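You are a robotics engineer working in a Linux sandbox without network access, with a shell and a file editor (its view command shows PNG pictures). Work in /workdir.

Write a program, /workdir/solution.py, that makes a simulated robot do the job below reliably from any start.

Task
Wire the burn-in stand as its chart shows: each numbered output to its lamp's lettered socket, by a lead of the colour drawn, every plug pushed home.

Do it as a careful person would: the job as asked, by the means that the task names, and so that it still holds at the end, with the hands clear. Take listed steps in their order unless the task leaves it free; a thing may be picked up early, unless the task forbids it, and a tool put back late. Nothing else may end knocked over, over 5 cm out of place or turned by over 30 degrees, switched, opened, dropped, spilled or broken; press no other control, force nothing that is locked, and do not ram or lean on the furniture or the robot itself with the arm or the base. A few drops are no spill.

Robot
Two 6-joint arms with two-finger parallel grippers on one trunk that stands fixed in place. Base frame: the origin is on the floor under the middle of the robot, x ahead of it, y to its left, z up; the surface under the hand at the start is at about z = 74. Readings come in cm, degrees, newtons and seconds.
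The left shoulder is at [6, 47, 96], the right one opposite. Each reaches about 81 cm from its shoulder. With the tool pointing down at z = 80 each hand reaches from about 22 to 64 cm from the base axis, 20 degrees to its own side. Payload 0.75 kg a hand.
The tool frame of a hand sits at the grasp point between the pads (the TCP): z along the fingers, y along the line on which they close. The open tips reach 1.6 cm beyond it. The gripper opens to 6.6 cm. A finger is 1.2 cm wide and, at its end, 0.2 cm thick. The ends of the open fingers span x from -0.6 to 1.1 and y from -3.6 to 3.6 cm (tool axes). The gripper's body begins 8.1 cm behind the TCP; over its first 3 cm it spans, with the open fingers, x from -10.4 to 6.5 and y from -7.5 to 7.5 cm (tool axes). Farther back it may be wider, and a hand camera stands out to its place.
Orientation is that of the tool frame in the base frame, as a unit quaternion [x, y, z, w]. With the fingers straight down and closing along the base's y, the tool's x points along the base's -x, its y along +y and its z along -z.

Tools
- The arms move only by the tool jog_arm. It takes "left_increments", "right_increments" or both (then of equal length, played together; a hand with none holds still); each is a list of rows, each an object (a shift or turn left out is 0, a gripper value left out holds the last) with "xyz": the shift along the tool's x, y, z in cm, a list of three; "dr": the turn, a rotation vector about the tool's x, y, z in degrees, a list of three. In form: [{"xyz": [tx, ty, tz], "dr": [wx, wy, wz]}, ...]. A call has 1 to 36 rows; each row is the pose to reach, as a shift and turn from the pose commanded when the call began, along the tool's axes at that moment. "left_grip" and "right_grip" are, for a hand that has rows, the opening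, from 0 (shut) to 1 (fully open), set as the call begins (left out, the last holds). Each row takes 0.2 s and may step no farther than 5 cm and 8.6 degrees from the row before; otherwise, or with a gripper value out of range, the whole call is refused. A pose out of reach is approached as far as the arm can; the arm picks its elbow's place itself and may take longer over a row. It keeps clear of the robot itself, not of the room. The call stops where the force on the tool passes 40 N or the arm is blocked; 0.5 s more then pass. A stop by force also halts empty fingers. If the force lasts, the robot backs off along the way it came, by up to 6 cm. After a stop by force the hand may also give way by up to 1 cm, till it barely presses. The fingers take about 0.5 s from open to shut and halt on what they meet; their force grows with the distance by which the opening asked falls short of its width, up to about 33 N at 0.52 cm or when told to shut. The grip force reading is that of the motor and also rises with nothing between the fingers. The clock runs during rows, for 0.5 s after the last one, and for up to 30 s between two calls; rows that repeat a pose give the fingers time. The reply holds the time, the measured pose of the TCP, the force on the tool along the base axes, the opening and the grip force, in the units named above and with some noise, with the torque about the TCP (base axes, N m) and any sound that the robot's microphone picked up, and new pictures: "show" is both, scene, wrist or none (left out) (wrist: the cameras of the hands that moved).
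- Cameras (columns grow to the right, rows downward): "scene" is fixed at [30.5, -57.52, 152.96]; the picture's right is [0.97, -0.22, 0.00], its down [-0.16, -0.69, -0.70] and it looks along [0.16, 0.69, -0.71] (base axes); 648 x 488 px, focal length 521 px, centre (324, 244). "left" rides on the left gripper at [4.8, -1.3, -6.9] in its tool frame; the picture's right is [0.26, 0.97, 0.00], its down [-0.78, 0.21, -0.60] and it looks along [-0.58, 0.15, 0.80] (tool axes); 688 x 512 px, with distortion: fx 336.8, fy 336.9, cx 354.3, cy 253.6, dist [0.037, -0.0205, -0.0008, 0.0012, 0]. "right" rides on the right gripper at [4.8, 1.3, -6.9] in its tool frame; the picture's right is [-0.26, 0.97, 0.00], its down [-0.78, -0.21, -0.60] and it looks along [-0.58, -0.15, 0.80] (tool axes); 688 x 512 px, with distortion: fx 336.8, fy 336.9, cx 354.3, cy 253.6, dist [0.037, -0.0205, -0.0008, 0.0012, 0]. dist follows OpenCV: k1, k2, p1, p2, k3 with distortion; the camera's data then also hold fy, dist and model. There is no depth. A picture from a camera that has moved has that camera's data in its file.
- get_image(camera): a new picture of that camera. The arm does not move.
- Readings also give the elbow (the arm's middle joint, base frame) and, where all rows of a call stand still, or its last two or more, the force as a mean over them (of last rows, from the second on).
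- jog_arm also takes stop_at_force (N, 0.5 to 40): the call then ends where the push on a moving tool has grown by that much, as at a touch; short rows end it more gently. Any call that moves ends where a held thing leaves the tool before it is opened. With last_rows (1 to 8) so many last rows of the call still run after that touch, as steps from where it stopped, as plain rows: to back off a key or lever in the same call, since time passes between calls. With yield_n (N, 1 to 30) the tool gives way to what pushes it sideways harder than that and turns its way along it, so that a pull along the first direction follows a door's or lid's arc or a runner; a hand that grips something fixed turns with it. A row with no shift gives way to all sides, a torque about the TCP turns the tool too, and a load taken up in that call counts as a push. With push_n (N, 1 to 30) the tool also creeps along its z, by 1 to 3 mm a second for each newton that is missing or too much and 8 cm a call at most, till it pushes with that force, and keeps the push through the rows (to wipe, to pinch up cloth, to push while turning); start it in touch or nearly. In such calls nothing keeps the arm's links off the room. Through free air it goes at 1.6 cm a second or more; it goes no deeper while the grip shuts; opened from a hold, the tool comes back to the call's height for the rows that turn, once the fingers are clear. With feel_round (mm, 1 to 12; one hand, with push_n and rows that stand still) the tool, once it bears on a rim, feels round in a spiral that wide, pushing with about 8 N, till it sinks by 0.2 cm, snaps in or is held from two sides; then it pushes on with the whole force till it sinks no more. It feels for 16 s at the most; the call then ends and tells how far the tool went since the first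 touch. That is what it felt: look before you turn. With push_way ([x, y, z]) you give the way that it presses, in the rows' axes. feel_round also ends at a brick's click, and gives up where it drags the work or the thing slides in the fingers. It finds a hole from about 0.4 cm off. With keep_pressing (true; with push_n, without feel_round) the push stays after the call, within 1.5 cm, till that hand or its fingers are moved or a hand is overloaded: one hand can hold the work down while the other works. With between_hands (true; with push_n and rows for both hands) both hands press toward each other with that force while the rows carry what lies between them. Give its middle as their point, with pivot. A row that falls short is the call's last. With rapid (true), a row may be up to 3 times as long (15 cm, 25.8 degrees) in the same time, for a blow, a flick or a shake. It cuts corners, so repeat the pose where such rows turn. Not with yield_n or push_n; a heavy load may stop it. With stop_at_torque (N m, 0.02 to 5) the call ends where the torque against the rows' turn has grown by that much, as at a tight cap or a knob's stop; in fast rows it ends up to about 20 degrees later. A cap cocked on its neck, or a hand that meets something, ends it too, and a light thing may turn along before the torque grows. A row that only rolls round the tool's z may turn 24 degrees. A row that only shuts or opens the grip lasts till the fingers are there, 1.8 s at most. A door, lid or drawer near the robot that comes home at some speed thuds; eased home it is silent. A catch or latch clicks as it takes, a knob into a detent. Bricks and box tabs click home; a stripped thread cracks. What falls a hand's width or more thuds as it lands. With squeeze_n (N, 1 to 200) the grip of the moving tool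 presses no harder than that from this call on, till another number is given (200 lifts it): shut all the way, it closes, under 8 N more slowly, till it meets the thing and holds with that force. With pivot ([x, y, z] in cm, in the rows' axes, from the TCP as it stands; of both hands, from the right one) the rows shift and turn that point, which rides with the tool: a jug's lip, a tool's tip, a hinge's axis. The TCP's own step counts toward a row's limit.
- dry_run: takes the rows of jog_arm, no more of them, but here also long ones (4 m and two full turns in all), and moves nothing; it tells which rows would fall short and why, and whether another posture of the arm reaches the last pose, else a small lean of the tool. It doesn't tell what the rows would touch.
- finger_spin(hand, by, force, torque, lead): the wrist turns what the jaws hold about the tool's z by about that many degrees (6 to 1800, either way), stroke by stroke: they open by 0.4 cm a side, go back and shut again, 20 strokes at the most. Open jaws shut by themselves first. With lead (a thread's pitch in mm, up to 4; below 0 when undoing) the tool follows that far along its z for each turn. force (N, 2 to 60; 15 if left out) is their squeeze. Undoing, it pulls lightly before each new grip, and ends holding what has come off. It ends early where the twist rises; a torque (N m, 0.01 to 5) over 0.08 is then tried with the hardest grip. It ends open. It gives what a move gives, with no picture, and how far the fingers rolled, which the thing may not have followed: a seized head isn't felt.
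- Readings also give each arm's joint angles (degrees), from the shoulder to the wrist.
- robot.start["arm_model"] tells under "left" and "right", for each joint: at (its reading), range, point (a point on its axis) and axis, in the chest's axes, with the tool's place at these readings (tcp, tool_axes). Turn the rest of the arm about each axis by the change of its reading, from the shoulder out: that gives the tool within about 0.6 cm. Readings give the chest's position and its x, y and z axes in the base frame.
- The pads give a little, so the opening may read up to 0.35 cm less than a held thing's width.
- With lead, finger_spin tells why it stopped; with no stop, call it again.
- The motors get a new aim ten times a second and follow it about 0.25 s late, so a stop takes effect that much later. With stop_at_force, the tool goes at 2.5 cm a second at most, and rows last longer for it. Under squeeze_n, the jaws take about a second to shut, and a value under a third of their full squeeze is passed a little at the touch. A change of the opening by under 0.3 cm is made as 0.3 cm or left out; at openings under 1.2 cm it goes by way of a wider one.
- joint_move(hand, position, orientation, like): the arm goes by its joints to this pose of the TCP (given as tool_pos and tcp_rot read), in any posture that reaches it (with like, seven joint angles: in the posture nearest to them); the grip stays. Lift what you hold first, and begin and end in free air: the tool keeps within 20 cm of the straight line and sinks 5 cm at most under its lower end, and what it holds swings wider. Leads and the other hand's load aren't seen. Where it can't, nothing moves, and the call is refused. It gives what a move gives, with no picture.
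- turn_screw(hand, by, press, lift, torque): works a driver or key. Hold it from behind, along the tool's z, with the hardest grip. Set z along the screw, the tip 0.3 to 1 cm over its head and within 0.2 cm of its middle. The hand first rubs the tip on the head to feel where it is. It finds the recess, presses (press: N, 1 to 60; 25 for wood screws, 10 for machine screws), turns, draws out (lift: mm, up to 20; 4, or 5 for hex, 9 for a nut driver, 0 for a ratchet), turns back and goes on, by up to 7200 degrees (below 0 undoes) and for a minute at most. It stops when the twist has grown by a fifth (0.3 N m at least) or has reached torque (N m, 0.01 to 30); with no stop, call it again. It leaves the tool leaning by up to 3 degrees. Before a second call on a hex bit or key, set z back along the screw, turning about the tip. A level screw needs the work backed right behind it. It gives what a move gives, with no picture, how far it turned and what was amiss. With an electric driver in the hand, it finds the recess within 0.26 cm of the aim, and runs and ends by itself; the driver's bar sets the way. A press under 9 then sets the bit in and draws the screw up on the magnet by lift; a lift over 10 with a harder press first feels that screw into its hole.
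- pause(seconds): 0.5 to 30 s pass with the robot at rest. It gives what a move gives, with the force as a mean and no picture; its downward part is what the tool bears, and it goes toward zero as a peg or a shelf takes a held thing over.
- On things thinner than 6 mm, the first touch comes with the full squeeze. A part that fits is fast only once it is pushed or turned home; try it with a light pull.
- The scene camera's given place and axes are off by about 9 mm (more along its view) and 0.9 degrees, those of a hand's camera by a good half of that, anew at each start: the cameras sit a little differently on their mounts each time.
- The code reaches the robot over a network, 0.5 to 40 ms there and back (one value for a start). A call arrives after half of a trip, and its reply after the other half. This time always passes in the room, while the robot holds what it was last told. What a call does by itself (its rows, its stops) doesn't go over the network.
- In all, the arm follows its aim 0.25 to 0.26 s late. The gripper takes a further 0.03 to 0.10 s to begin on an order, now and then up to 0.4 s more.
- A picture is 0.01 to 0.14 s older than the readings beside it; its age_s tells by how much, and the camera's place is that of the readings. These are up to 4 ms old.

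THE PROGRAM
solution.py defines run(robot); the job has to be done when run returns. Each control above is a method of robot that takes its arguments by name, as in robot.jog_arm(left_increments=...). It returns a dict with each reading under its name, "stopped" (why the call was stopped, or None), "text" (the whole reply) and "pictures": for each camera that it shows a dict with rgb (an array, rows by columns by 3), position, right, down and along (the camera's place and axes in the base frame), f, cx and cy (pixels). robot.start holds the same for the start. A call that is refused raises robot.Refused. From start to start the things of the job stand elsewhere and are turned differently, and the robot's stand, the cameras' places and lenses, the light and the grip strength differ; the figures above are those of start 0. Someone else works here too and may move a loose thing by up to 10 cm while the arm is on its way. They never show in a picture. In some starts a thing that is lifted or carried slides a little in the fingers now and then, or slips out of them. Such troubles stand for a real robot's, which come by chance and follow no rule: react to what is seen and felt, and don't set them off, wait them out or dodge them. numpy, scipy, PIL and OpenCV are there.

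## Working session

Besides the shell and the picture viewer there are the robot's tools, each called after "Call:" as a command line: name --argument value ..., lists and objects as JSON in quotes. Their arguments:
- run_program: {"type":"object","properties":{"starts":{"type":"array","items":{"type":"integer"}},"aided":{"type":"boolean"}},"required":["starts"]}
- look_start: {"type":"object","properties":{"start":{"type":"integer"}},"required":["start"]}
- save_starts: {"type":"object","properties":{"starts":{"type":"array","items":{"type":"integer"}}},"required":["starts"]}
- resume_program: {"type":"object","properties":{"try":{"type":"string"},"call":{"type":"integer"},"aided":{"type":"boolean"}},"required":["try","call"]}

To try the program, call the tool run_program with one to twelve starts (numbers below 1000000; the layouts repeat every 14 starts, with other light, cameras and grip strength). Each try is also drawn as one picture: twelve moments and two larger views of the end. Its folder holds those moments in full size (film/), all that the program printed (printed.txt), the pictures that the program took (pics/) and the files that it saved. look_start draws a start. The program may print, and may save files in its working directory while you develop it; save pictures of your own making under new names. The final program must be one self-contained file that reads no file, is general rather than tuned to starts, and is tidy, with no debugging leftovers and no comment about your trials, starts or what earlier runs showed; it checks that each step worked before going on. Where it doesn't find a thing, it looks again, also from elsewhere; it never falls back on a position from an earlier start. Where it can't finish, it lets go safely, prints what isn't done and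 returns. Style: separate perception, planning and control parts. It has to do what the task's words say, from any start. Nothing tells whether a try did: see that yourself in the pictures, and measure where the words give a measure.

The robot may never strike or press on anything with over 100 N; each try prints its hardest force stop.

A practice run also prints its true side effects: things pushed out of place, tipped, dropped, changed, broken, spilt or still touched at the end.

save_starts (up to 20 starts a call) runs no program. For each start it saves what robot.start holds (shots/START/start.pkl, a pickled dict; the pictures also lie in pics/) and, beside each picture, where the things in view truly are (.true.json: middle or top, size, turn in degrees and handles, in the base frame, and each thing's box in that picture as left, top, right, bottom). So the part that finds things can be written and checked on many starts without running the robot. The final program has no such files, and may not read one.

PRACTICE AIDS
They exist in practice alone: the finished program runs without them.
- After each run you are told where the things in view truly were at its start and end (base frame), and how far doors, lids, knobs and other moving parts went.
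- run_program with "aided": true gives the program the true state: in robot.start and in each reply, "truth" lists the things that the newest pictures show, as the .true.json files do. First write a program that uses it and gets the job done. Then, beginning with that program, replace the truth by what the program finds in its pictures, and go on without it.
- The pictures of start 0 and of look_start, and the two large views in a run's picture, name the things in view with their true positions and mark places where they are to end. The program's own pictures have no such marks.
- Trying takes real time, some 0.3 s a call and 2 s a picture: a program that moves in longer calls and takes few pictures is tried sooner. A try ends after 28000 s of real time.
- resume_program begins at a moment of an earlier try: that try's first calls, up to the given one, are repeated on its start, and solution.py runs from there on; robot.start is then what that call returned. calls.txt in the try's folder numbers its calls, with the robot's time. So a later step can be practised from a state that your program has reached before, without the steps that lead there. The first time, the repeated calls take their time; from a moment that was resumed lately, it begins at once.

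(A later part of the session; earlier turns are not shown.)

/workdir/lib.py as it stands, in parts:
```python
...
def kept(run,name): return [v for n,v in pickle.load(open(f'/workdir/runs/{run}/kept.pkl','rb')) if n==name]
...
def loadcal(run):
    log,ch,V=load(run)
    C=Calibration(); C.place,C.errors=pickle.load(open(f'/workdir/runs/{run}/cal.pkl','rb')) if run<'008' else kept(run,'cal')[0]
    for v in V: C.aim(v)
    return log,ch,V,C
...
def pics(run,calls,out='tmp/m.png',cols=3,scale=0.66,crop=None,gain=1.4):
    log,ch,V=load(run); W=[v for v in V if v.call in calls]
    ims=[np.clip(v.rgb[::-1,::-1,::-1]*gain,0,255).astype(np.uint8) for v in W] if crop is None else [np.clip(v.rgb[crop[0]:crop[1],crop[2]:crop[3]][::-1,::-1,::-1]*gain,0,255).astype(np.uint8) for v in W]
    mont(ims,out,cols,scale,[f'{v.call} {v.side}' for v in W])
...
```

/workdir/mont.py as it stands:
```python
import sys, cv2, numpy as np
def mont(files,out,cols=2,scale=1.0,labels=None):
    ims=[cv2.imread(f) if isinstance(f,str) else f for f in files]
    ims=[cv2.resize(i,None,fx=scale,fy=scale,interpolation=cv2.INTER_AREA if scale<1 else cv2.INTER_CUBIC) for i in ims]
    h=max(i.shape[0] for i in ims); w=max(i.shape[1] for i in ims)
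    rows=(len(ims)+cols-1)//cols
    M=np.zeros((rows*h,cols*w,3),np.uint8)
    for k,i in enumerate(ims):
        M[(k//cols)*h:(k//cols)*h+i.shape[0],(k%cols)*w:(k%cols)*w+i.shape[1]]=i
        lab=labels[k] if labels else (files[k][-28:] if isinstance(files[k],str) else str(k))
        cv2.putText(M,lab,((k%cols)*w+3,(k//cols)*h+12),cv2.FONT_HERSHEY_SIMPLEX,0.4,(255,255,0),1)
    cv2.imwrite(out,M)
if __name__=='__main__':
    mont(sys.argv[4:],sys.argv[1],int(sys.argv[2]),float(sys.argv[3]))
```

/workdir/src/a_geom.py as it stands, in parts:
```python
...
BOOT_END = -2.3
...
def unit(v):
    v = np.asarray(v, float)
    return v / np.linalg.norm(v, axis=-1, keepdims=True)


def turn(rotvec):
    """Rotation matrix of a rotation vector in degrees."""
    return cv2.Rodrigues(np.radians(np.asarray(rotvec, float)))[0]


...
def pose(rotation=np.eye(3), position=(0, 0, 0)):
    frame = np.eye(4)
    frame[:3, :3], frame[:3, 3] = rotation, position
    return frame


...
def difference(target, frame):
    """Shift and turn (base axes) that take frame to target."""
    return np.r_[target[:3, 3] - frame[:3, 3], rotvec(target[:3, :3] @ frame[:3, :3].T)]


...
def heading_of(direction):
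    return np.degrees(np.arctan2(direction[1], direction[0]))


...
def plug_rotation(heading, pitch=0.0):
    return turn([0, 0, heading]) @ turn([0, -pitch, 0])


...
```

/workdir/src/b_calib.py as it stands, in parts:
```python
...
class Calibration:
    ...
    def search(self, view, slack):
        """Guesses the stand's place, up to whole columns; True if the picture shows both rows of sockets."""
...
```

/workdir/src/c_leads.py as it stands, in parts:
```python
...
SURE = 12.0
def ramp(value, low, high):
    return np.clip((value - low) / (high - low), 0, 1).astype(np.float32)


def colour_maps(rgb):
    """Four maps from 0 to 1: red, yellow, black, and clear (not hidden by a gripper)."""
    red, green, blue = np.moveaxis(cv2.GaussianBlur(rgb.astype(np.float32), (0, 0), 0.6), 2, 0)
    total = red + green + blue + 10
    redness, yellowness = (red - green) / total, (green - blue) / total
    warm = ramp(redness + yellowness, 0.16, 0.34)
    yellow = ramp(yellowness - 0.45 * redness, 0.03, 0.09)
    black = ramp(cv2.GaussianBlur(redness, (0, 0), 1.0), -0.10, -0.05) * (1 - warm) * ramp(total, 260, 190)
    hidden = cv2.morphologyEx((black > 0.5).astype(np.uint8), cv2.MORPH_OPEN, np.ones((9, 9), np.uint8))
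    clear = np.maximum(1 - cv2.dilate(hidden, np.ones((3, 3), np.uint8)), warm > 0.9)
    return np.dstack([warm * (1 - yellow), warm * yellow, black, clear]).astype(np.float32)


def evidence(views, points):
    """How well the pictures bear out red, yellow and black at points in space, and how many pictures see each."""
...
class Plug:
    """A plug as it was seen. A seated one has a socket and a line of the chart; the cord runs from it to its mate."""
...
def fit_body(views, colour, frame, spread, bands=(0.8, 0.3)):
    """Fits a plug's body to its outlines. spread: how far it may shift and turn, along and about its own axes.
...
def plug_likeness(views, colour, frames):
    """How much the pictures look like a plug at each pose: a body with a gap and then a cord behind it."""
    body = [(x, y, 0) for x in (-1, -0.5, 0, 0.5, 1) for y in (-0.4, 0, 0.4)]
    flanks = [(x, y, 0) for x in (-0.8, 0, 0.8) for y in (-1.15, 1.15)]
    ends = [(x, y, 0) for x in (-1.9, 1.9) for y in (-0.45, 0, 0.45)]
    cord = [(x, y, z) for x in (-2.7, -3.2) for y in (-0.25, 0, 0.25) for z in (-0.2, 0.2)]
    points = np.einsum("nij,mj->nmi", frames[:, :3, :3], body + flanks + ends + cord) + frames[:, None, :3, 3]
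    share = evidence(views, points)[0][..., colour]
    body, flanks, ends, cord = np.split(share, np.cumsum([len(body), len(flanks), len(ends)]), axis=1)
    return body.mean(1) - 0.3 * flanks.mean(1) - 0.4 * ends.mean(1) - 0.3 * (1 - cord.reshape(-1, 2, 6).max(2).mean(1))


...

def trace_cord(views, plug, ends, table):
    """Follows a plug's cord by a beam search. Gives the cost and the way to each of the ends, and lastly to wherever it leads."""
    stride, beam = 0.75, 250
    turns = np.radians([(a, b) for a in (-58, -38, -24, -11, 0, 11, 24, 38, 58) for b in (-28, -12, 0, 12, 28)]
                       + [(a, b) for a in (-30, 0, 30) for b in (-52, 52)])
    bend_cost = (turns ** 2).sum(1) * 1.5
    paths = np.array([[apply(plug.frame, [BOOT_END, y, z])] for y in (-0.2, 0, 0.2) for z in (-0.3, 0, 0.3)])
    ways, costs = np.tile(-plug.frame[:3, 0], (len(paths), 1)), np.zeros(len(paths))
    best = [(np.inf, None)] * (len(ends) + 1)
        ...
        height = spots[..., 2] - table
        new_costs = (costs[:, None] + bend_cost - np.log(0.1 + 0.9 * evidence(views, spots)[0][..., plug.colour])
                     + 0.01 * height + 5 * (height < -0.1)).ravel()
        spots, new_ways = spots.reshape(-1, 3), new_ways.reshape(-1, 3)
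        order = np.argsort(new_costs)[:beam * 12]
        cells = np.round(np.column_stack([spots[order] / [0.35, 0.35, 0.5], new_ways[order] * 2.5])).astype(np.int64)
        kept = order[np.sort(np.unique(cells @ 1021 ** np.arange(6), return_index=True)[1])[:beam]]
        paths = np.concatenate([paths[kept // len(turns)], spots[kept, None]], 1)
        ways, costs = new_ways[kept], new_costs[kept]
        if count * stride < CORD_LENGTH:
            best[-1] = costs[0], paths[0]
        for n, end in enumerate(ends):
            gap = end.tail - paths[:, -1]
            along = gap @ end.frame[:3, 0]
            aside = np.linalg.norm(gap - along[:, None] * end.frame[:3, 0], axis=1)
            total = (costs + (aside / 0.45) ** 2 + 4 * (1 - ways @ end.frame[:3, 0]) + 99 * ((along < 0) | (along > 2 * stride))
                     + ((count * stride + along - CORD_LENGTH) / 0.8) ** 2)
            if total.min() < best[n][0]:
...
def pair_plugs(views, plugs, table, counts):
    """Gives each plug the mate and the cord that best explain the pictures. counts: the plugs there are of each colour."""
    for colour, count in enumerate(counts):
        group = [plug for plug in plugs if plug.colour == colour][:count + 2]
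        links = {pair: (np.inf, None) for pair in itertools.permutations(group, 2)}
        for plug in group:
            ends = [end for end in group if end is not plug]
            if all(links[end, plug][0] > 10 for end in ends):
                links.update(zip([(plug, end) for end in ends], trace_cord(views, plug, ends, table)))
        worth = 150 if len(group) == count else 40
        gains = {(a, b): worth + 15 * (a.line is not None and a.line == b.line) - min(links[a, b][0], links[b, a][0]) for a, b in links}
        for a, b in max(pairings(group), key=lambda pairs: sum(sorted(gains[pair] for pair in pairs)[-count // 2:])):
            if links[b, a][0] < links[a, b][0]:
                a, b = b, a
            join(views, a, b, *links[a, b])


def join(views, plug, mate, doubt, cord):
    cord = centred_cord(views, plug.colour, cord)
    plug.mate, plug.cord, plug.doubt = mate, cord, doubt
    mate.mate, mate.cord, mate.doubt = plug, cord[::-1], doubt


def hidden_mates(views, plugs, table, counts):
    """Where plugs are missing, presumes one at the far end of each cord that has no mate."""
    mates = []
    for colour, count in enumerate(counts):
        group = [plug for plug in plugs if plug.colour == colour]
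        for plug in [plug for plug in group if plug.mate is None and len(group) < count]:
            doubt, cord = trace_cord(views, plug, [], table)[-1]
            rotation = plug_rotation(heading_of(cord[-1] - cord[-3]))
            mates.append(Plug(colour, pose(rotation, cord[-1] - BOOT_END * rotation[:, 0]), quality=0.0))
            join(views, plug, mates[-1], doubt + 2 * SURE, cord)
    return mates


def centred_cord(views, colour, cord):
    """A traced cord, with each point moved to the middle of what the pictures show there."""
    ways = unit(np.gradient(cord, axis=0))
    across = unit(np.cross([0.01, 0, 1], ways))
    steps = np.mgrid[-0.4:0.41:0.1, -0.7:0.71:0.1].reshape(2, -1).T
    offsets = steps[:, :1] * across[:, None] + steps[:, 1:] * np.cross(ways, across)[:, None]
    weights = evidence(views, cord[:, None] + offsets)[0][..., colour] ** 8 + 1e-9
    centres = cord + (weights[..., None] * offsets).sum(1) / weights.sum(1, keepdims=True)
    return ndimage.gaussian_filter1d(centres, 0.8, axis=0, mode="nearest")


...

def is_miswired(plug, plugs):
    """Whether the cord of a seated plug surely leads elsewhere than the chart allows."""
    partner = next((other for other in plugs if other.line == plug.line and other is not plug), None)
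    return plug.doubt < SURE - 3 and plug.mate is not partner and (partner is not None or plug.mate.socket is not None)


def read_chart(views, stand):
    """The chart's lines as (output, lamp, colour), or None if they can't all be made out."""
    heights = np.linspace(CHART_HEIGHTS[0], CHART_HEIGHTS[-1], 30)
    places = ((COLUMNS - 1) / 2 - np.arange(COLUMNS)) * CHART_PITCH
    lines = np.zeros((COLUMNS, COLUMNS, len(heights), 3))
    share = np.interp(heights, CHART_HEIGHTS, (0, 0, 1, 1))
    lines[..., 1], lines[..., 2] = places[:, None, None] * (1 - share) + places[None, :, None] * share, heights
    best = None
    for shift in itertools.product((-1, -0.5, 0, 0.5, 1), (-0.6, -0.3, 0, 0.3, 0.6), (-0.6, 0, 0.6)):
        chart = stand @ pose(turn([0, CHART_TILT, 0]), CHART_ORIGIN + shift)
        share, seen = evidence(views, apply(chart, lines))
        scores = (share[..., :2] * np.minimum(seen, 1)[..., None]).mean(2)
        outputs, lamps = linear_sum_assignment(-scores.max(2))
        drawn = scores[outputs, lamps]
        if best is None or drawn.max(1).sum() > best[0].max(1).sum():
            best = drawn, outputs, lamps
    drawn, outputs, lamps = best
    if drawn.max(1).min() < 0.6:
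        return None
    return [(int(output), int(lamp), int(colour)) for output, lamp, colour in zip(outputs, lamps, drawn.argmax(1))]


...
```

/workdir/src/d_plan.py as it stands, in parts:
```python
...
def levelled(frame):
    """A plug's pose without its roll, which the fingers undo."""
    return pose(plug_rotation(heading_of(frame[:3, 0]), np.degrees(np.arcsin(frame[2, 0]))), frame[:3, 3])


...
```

View /workdir/tmp/m.png

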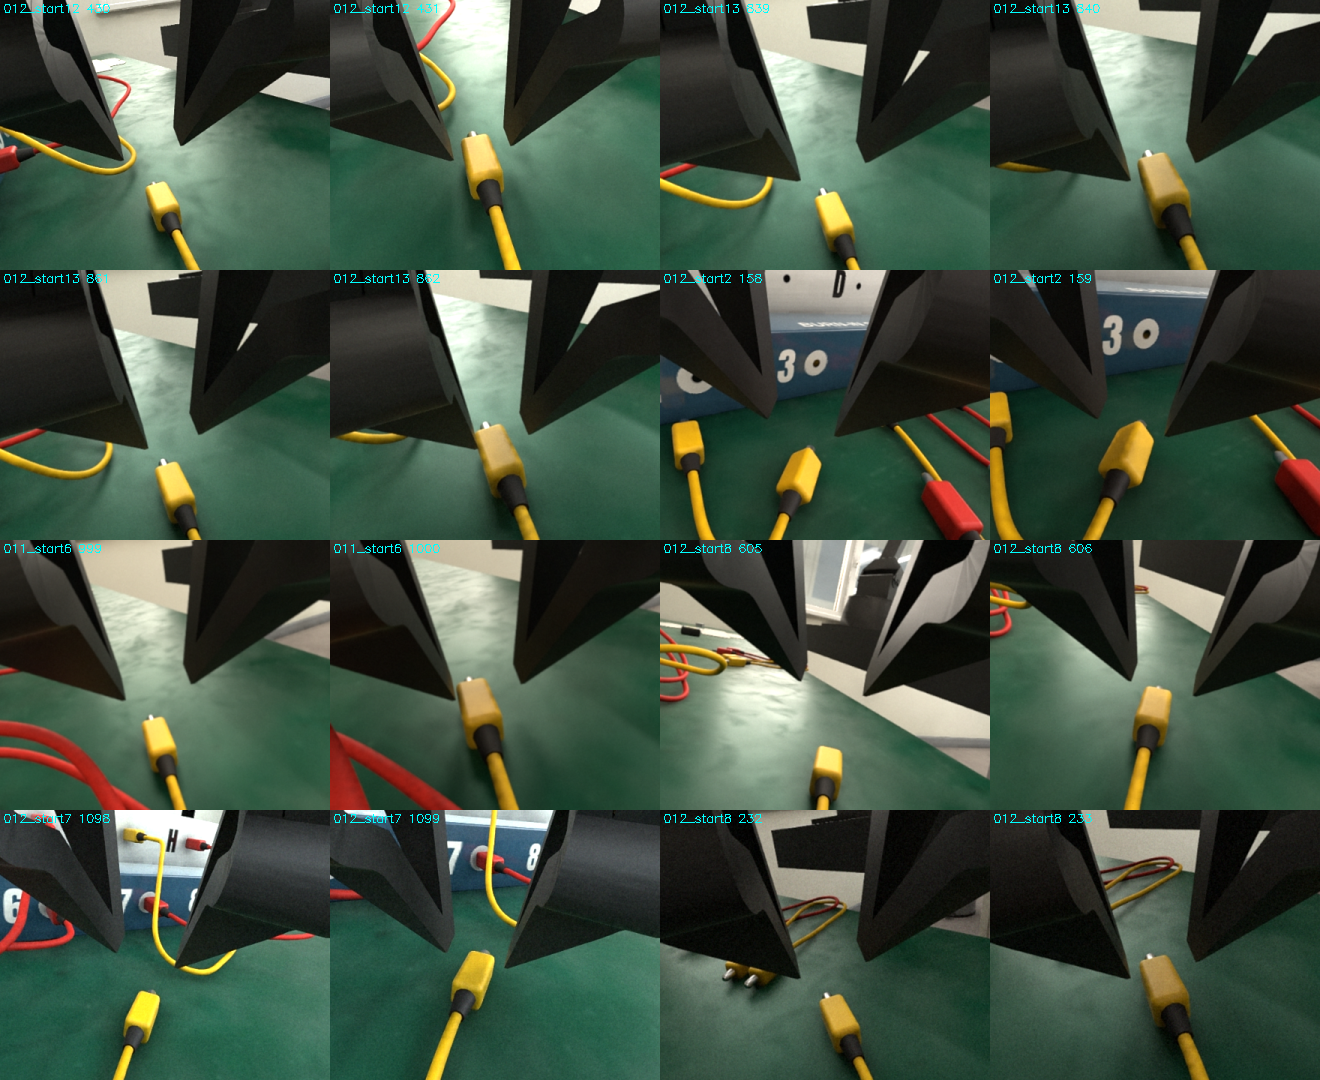

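```bash
cd /workdir && cat > an29.py <<'EOF'
exec(open('lib.py').read())
ims=[];T=[]
for run,call in (('012_start12',427),('012_start13',836),('011_start6',998),('012_start8',603),('012_start8',229),('012_start7',1096)):
    log,ch,V,C=loadcal(run); W=[v for v in V if v.call>call][:2]
    for v in W:
        m=v.maps; sl=np.s_[40:260,250:450]
        a=np.clip(v.rgb[sl][::-1,::-1,::-1]*1.3,0,255).astype(np.uint8)
        b=(np.dstack([1-m[...,3],m[...,1],m[...,0]])[sl][::-1,::-1]*255).astype(np.uint8)
        ims.append(np.hstack([a,b])); T.append(f'{run} {v.call}')
        ys,xs=np.nonzero((m[...,0]+m[...,1])[sl]>0.9); 
mont(ims,'tmp/m.png',4,0.85,T)
EOF
python3 an29.py
```

```text
(no output)
```

View /workdir/tmp/m.png

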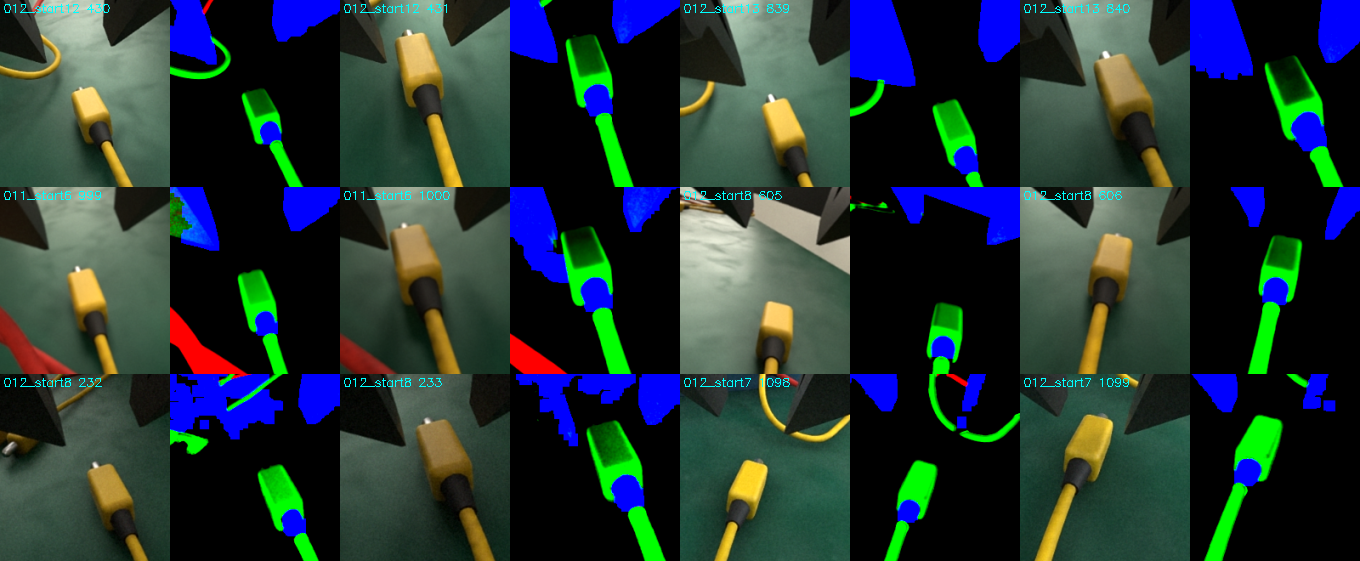

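```bash
cd /workdir && python3 - <<'EOF'
import re
p='src/c_leads.py'; s=open(p).read()
s=s.replace('''    warm = ramp(redness + yellowness, 0.16, 0.34)
''','''    warm = ramp(redness + yellowness, 0.16, 0.34)
    glared = ramp(redness + yellowness, 0.09, 0.15) * cv2.morphologyEx(warm, cv2.MORPH_CLOSE, np.ones((51, 51), np.uint8))
    warm = np.maximum(warm, cv2.morphologyEx(glared, cv2.MORPH_OPEN, np.ones((3, 3), np.uint8)))
''')
s=s.replace('''    """How much the pictures look like a plug at each pose: a body with a gap and then a cord behind it."""''','''    """How much the pictures look like a plug at each pose: a body with a black boot and then a cord behind it."""''')
s=s.replace('''    points = np.einsum("nij,mj->nmi", frames[:, :3, :3], body + flanks + ends + cord) + frames[:, None, :3, 3]
    share = evidence(views, points)[0][..., colour]
    body, flanks, ends, cord = np.split(share, np.cumsum([len(body), len(flanks), len(ends)]), axis=1)
    return body.mean(1) - 0.3 * flanks.mean(1) - 0.4 * ends.mean(1) - 0.3 * (1 - cord.reshape(-1, 2, 6).max(2).mean(1))
''','''    axis = [(x, 0, 0) for x in (-1.9, -1.6, 1.6, 1.9)]
    points = np.einsum("nij,mj->nmi", frames[:, :3, :3], body + flanks + ends + cord + axis) + frames[:, None, :3, 3]
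    share = evidence(views, points)[0]
    body, flanks, ends, cord = np.split(share[:, :-4, colour], np.cumsum([len(body), len(flanks), len(ends)]), axis=1)
    backward = np.maximum(0, share[:, -4:, 2] @ [-0.5, -0.5, 0.5, 0.5])
    return body.mean(1) - 0.3 * flanks.mean(1) - 0.4 * ends.mean(1) - 0.3 * (1 - cord.reshape(-1, 2, 6).max(2).mean(1)) - 0.5 * backward
''')
s=s.replace('''        ways, costs = new_ways[kept], new_costs[kept]
''','''        ways, costs = new_ways[kept], new_costs[kept] + 1.5 * doubles_back(paths)
''')
s=s.replace('''def trace_cord(views''','''def doubles_back(paths):
    """Which of the paths end by running back along their own track."""
    steps = unit(np.diff(paths, axis=1))
    near = np.linalg.norm((paths[:, 1:] - paths[:, -1:]) * [1, 1, 0.4], axis=2) < 0.55
    return (near & ((steps * steps[:, -1:]).sum(2) < -0.8)).any(1)


def trace_cord(views''')
s=s.replace('''        worth = 150 if len(group) == count else 40
''','''        worth = 60 if len(group) == count else 40
''')
old=s[s.index('def hidden_mates'):s.index('def centred_cord')]
s=s.replace(old,'''def hidden_mates(views, plugs, table, counts):
    """Where leads are missing, presumes a plug at the far end of a cord that has no mate."""
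    mates = []
    for colour, count in enumerate(counts):
        group = [plug for plug in plugs if plug.colour == colour]
        single = [plug for plug in group if plug.mate is None and partner_of(plug, plugs) is None]
        single.sort(key=lambda plug: (plug.socket is None, -plug.quality))
        for plug in single[:max(0, count - len(group) + len(single)) // 2]:
            doubt, cord = trace_cord(views, plug, [], table)[-1]
            rotation = plug_rotation(heading_of(cord[-1] - cord[-3]))
            mates.append(Plug(colour, pose(rotation, cord[-1] - BOOT_END * rotation[:, 0]), quality=0.0))
            join(views, plug, mates[-1], doubt + 2 * SURE, cord)
    return mates


''')
old=s[s.index('def is_miswired'):s.index('def read_chart')]
s=s.replace(old,'''def partner_of(plug, plugs):
    """The other seated plug of a seated plug's line of the chart, or None."""
    return next((other for other in plugs if other.line is not None and other.line == plug.line and other is not plug), None)


def is_miswired(plug, plugs):
    """Whether the cord of a seated plug surely leads elsewhere than the chart allows."""
    partner = partner_of(plug, plugs)
    return plug.doubt < SURE - 3 and plug.mate is not partner and (partner is not None or plug.mate.socket is not None)


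''')
open(p,'w').write(s)
EOF
cat > an30.py <<'EOF'
# replay of the close-up fits
exec(open('lib.py').read())
import re
def cases(run,calls):
    log,ch,V,C=loadcal(run); S=kept(run,'survey'); L=open(f'runs/{run}/notes.txt').read().split('\n')
    for l in L:
        if l.startswith('MOVE') and 'Tow' not in l and (calls is None or int(l.split()[-1]) in calls):
            call=int(l.split()[-1]); c=np.array([float(x) for x in re.search(r'\[(.*?)\]',l).group(1).split()])
            p=min([s for s in S if s[0]<=call][-1][2],key=lambda p:np.linalg.norm(p[1][:3,3]-c))
            yield call,p,[v for v in V if v.call>call][:2],C
if __name__=='__main__':
  for run,calls in (('012_start12',(427,458,484)),('012_start13',(836,858)),('011_start6',(998,)),('012_start8',(603,229)),('012_start7',(1096,)),('012_start2',(155,182,236,272)),('011_start1',(159,185)),('011_start5',(249,))):
    for call,p,W,C in cases(run,calls):
        out=[]
        for tw in (0,45):
            frame=levelled(p[1])
            for st in (1,2):
                seen,match,area=fit_body(W[:st],p[0],frame@pose(turn([tw,0,0])),[0.5,0.5,0.2,3,4,6]); frame=levelled(seen)
            out.append('%s m%.2f z%.2f'%(difference(seen@pose(turn([-tw,0,0])),levelled(p[1])).round(1),match,seen[2,3]-C.table))
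        print(run,call,*out)
EOF
python3 an30.py; python3 -c "
exec(open('lib.py').read())
pics('012_start13',(1283,1284,1285,1314,1315,1316),cols=4,scale=0.5)"
```

```text
012_start12 427 [-0.2 -0.3 -0.5 13.9 -3.9  3. ] m0.80 z0.36 [ -0.3  -0.3  -0.6  11.8 -22.5   1.4] m0.77 z0.28
012_start12 458 [  0.2  -0.1  -0.4 -25.4  24.   -2.8] m0.91 z0.69 [ 0.1 -0.  -0.3  1.1  5.5  0.5] m0.92 z0.76
012_start12 484 [  0.1  -0.1  -0.3 -23.6  23.4  -2.6] m0.91 z0.75 [ 0.1 -0.  -0.3 -0.4  5.1  0.4] m0.93 z0.80
012_start13 836 [-0.2 -0.3 -0.7  2.8 -3.4  1.2] m0.89 z0.10 [ -0.3  -0.4  -0.8  -2.7 -17.6  -1.3] m0.87 z-0.00
012_start13 858 [-0.2 -0.3 -0.6  4.6 -3.   1.6] m0.87 z0.14 [ -0.3  -0.4  -0.7  -1.9 -19.3  -0.4] m0.86 z0.02
011_start6 998 [-0.1 -0.4 -0.7  4.4 -7.5  1.7] m0.88 z0.12 [-0.2 -0.6 -0.8  9.7 22.7  1.6] m0.88 z-0.01
012_start8 229 [-0.3 -0.4 -0.5  2.8 -4.2  1.6] m0.92 z0.15 [ -0.4  -0.4  -0.6  -5.4 -14.9  -0.6] m0.90 z0.08
012_start8 603 [-0.2 -0.  -0.1 16.8 -8.   2.8] m0.80 z0.22 [ -0.2  -0.   -0.2   4.7 -28.6   3. ] m0.78 z0.13
012_start7 1096 [ 0.4 -0.3 -0.5  1.4  2.7 -0.8] m0.93 z0.26 [  0.5  -0.3  -0.6 -14.7  17.5  -0.9] m0.90 z0.19
012_start2 155 [  0.    0.    0.1 -19.   22.1  -1.3] m0.92 z0.93 [ 0.   0.   0.1  3.  -1.7  0.4] m0.94 z0.91
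012_start2 182 [  0.   -0.    0.  -17.8  25.7  -0.4] m0.93 z0.88 [ 0.1 -0.  -0.   4.   0.1  2.1] m0.94 z0.87
012_start2 236 [ 0.1 -0.1 -0.1  2.7 -1.5  0.2] m0.93 z0.52 [  0.1  -0.2  -0.2  21.4 -17.5  -1.5] m0.92 z0.44
012_start2 272 [ 0.  -0.3 -0.2 -0.1 -1.6  1.5] m0.92 z0.45 [  0.   -0.3  -0.2  10.7 -25.    0.4] m0.91 z0.43
011_start1 159 [ 0.1  0.1  0.   2.3 12.6 -4.1] m0.89 z1.03 [ 0.1 -0.  -0.1  2.9 12.9 -0.6] m0.93 z0.86
011_start1 185 [ 0.1  0.2  0.1  3.3 25.6 -1.3] m0.92 z1.12 [ 0.1  0.   0.  -0.6  0.9  1.7] m0.94 z1.00
011_start5 249 [-0.1  0.  -0.   3.7  9.3 -3.3] m0.87 z1.03 [ 0.  -0.2 -0.2  2.1 15.6  0.3] m0.93 z0.84
```

View /workdir/tmp/m.png

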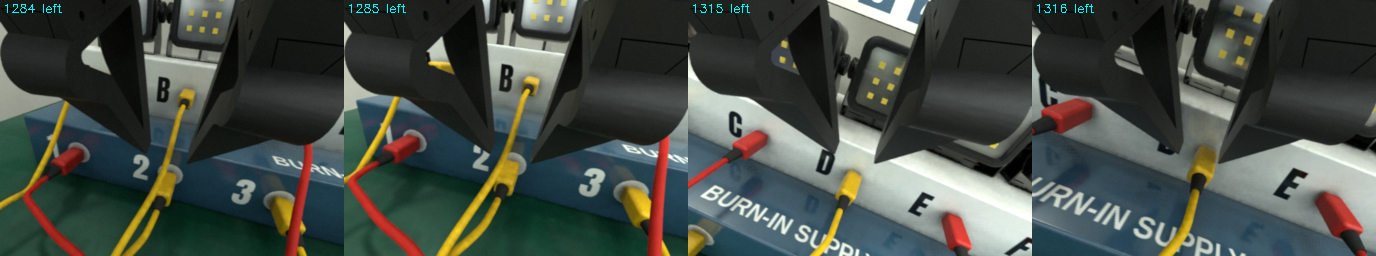

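```bash
cd /workdir && cat > an31.py <<'EOF'
import glob,re,numpy as np
np.set_printoptions(precision=2,suppress=True,linewidth=190)
R=[]
num=lambda s:[float(x) for x in re.findall(r'-?\d+\.?\d*(?:e-?\d+)?',s)]
for run in sorted(glob.glob('runs/01[12]_*')):
    L=open(f'{run}/notes.txt').read().replace('array','').split('\n')
    for i,l in enumerate(L):
        if not l.startswith('MOVE') or 'Tow' in l or 'Transfer' in l: continue
        z=None;H=[];on=None;dn=None;sb=''
        for m in L[i+1:]:
            if m.startswith('survey'): break
            if m.startswith(' approach 2'): z=float(m.split()[-1])
            if m.startswith(' held'): H.append(num(m))
            if m.startswith(' push on'): on=num(m)
            if m.startswith(' down'): dn=num(m)
            if m.startswith('SETBACK'): sb=m[8:30]
        g=re.search(r'\) (\w) \[(.*?)\] (-?\d+)',l); z0=num(g.group(2))[2]-74
        if z is not None and H and z0<1.0: R.append((z,g.group(1)=='y',abs(int(g.group(3))),z0,*H[0][:3],*H[0][9:13],H[0][13],on[0] if on else np.nan,on[2] if on else np.nan,dn[9],sb!=''))
R=np.array(R,float)
print('n z yellow |h| z0 | d(3) | tips(4) gap | on_x on_z fz fail')
for lo,hi in ((-1,0.3),(0.3,0.42),(0.42,0.52),(0.52,0.6),(0.6,0.7),(0.7,0.8),(0.8,1.2)):
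    S=R[(R[:,0]>=lo)&(R[:,0]<hi)]; print(len(S),np.nanmean(S,0))
print(R[R[:,0]<0.33])
EOF
python3 an31.py
```

```text
n z yellow |h| z0 | d(3) | tips(4) gap | on_x on_z fz fail
6 [  0.19   1.   115.33   0.73  -0.18  -0.04   0.37  -0.32  -0.42   0.66  -0.05   0.27   0.18  -0.1    1.53   0.5 ]
15 [ 0.38  0.8  45.27  0.76 -0.    0.    0.06 -0.41 -0.28  0.54  0.17  0.68  0.29 -0.15  1.31  0.13]
58 [ 0.48  0.66 40.07  0.7   0.03 -0.01  0.01 -0.41 -0.28  0.52  0.2   0.73  0.22 -0.12  1.17  0.07]
111 [ 0.55  0.54 35.34  0.67  0.04 -0.03 -0.01 -0.41 -0.34  0.51  0.15  0.74  0.2  -0.11  1.2   0.11]
56 [ 0.63  0.3  33.77  0.65  0.05 -0.02 -0.04 -0.41 -0.38  0.51  0.13  0.79  0.17 -0.11  1.34  0.07]
22 [ 0.73  0.27 46.09  0.76  0.1  -0.01 -0.08 -0.47 -0.33  0.46  0.16  0.79  0.16 -0.08  1.43  0.09]
23 [ 0.9   0.52 48.61  0.83  0.08 -0.04 -0.11 -0.45 -0.34  0.47  0.16  0.77  0.14 -0.06  1.02  0.39]
[[  0.23   1.   102.     0.66  -0.01  -0.03   0.55  -0.52  -0.65   0.52  -0.48  -0.26    nan    nan   4.3    1.  ]
 [  0.26   1.   143.     0.86  -0.2    0.12   0.35  -0.17  -0.34   0.75   0.17   0.55   0.37  -0.2    0.4    0.  ]
 [  0.15   1.    97.     0.96  -0.17  -0.09   0.4   -0.46  -0.44   0.56  -0.18   0.07    nan    nan   0.7    1.  ]
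 [  0.03   1.   108.     0.65  -0.42  -0.1    0.41   0.02  -0.24   1.     0.13   0.03    nan    nan   1.     1.  ]
 [  0.32   1.    67.     0.88  -0.2    0.09   0.09  -0.15  -0.14   0.79   0.34   0.51   0.3   -0.09   1.7    0.  ]
 [  0.3    1.    46.     0.91  -0.11   0.08   0.07  -0.44  -0.41   0.49   0.09   0.81   0.34  -0.25   3.1    0.  ]
 [  0.31   1.    49.     0.78   0.16   0.1    0.03  -0.35  -0.14   0.58   0.35   0.72   0.5   -0.27   2.     0.  ]
 [  0.18   1.   119.     0.78  -0.28  -0.07   0.28  -0.18  -0.3    0.8    0.08   0.24   0.05  -0.06   0.8    0.  ]
 [  0.26   1.   123.     0.49   0.    -0.04   0.21  -0.59  -0.53   0.34  -0.03   0.97   0.12  -0.05   2.     0.  ]]
```

```bash
cd /workdir && python3 short.py 012_start13 0 990 -q | cut -c1-90; python3 seq.py 3 012_start13 700 760 -5 50 012_start13 1050 1060 -5 50 012_start11 490 560 -40 15; cat seq.py
```

```text
   calibrated [51.11 -4.2 76.9 -0.57] 0.47 [9, 15, 17, 13, 15, 16, 11, 9] 020 101 211 350 
38 L10 y(34,17,0.0) h-31 (0, 1) l l28 r0 g6 c1.5
   SETBACK the plug has slid in the fingers 51
66 L10 y(43,18,-0.0) h16 (0, 1) l l28 r0 g0 c0.0
105 L10 y(38,23,-0.1) h60 (1, 0) l l28 r0 g0 c0.0
   SETBACK the plug has slid in the fingers 131
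146 L10 y(42,27,0.1) h23 (1, 0) l l28 r0 g0 c0.0
   SETBACK the plug has slid in the fingers 184
199 L10 y(42,27,0.1) h25 (1, 0) l l28 r0 g0 c0.0
   STOPPED 222 stopped in row 18 (left hand): the force on the tool changed by as much as 
   SETBACK the arm was stopped on its way 225
241 L10 y(42,27,0.1) h16 (1, 0) l l28 r0 g0 c0.0
280 L76 y(45,-30,0.0) h21 (0, 7) r l16 r0 g2 c1.4
317 L76 y(44,-26,-0.0) h37 (1, 6) r l22 r0 g0 c1.3
356 L67 r(37,-39,-0.0) h31 (0, 6) r l22 r0 g0 c1.3
394 L67 r(40,-41,0.0) h-53 (1, 7) r l28 r0 g0 c0.0
431 L21 y(39,2,-0.1) h-20 (1, 1) l l28 r0 g0 c0.0
   SETBACK the plug has slid in the fingers 460
475 L54 r(44,-8,-0.1) h-22 (0, 5) r l28 r0 g0 c0.0
511 L54 r(47,-5,-0.0) h36 (1, 4) r l28 r0 g0 c0.0
549 L21 y(40,3,-0.1) h-40 (0, 2) l l28 r0 g0 c0.0
585 L21 y(43,15,0.1) h14 (1, 1) l l28 r0 g0 c0.0
   SETBACK the plug would not go in 639
654 L21 y(43,16,0.3) h12 (1, 1) l l28 r0 g0 c0.0
706 L02 r(45,34,-0.1) h-10 (1, 2) l l28 r0 g0 c1.1
746 L02 r(46,29,0.0) h81 (0, 0) l l28 r0 g0 c16.0
   SETBACK something is in the way of the fingers 755
770 L43 y(41,-15,0.0) h17 TOW 30,-23>30,-36 h-166 r Fl0 r0 gcord c5.0
796 L43 y(36,-21,-0.1) h55 (1, 3) r l35 r12 g0 c1.8
836 L43 y(40,-20,0.1) h-108 (0, 4) r l28 r0 g0 c0.0
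   SETBACK the plug is no longer where it was 843
858 L43 y(40,-20,0.1) h-108 (0, 4) r l28 r0 g3 c1.6
   SETBACK the plug can't be pushed home as it is held 874
889 L43 y(44,-4,-0.1) h-39 (0, 4) r l22 r0 g0 c1.0
926 L35 r(43,8,-0.1) h-20 TOW 38,14>30,14 h-22 l l8 r0 gcord c5.0
952 L35 r(41,8,-0.1) h-6 REL 37,-10 h-30 l l28 r0 g0 c3.0
980 L35 r(38,12,-0.1) h51 (0, 3) l l35 r0 g0 c0.4
S 1347 14 16 of 16
exec(open('lib.py').read())
import re
def seq(run,lo,hi,y0,y1,s=8,x0=15,x1=55):
    log,ch,V,C=loadcal(run); ims=[]
    L=open(f'runs/{run}/notes.txt').read().split('\n')
    M={int(l.split()[-1]):l for l in L if l.startswith('MOVE')}
    recs=kept(run,'survey')
    for k,(call,n,plugs) in enumerate(recs):
        if not lo<=call<=hi or (call not in M and k<len(recs)-1): continue
        S=[v for v in V if v.call<call][-n:][:14]
        im,px,G=topdown(S,75,x0=x0,x1=x1,y0=y0,y1=y1,s=s)
        for v in S: v.__dict__.pop('maps',0)
        for c,F,q,sock,cord,doubt in plugs:
            cv2.arrowedLine(im,px(F[:3,3]),px(apply(F,[3,0,0])),(255,255,255) if cord is not None else (255,0,255),1)
            if cord is not None: cv2.polylines(im,[np.array([px(p) for p in cord])],False,(255,128,0),1)
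        if call in M:
            l=M[call]; a,b=l.split('->'); P=[float(x) for x in re.findall(r'-?\d+\.\d*',a)][:3]
            if 'T' in b[:4]:
                n=[float(x) for x in re.findall(r'-?\d+\.\d*',b)]; P,Q=n[:3],n[3:6]
            else: Q=apply(C.stand,socket_point(*eval(b[:7])))
            cv2.arrowedLine(im,px(P),px(Q),(255,255,0) if 'Tow' not in b else (255,0,255),2)
        cv2.putText(im,f'{run[-2:]} call {call}',(30,im.shape[0]-6),0,0.45,(255,255,255)); ims.append(im)
    return ims
if __name__=='__main__':
    a=sys.argv[1:]; cols=int(a.pop(0)); ims=[]
    while a:
        ims+=seq(a[0],*map(int,a[1:5])); a=a[5:]
    mont(ims,'tmp/m.png',cols,1.0)
```

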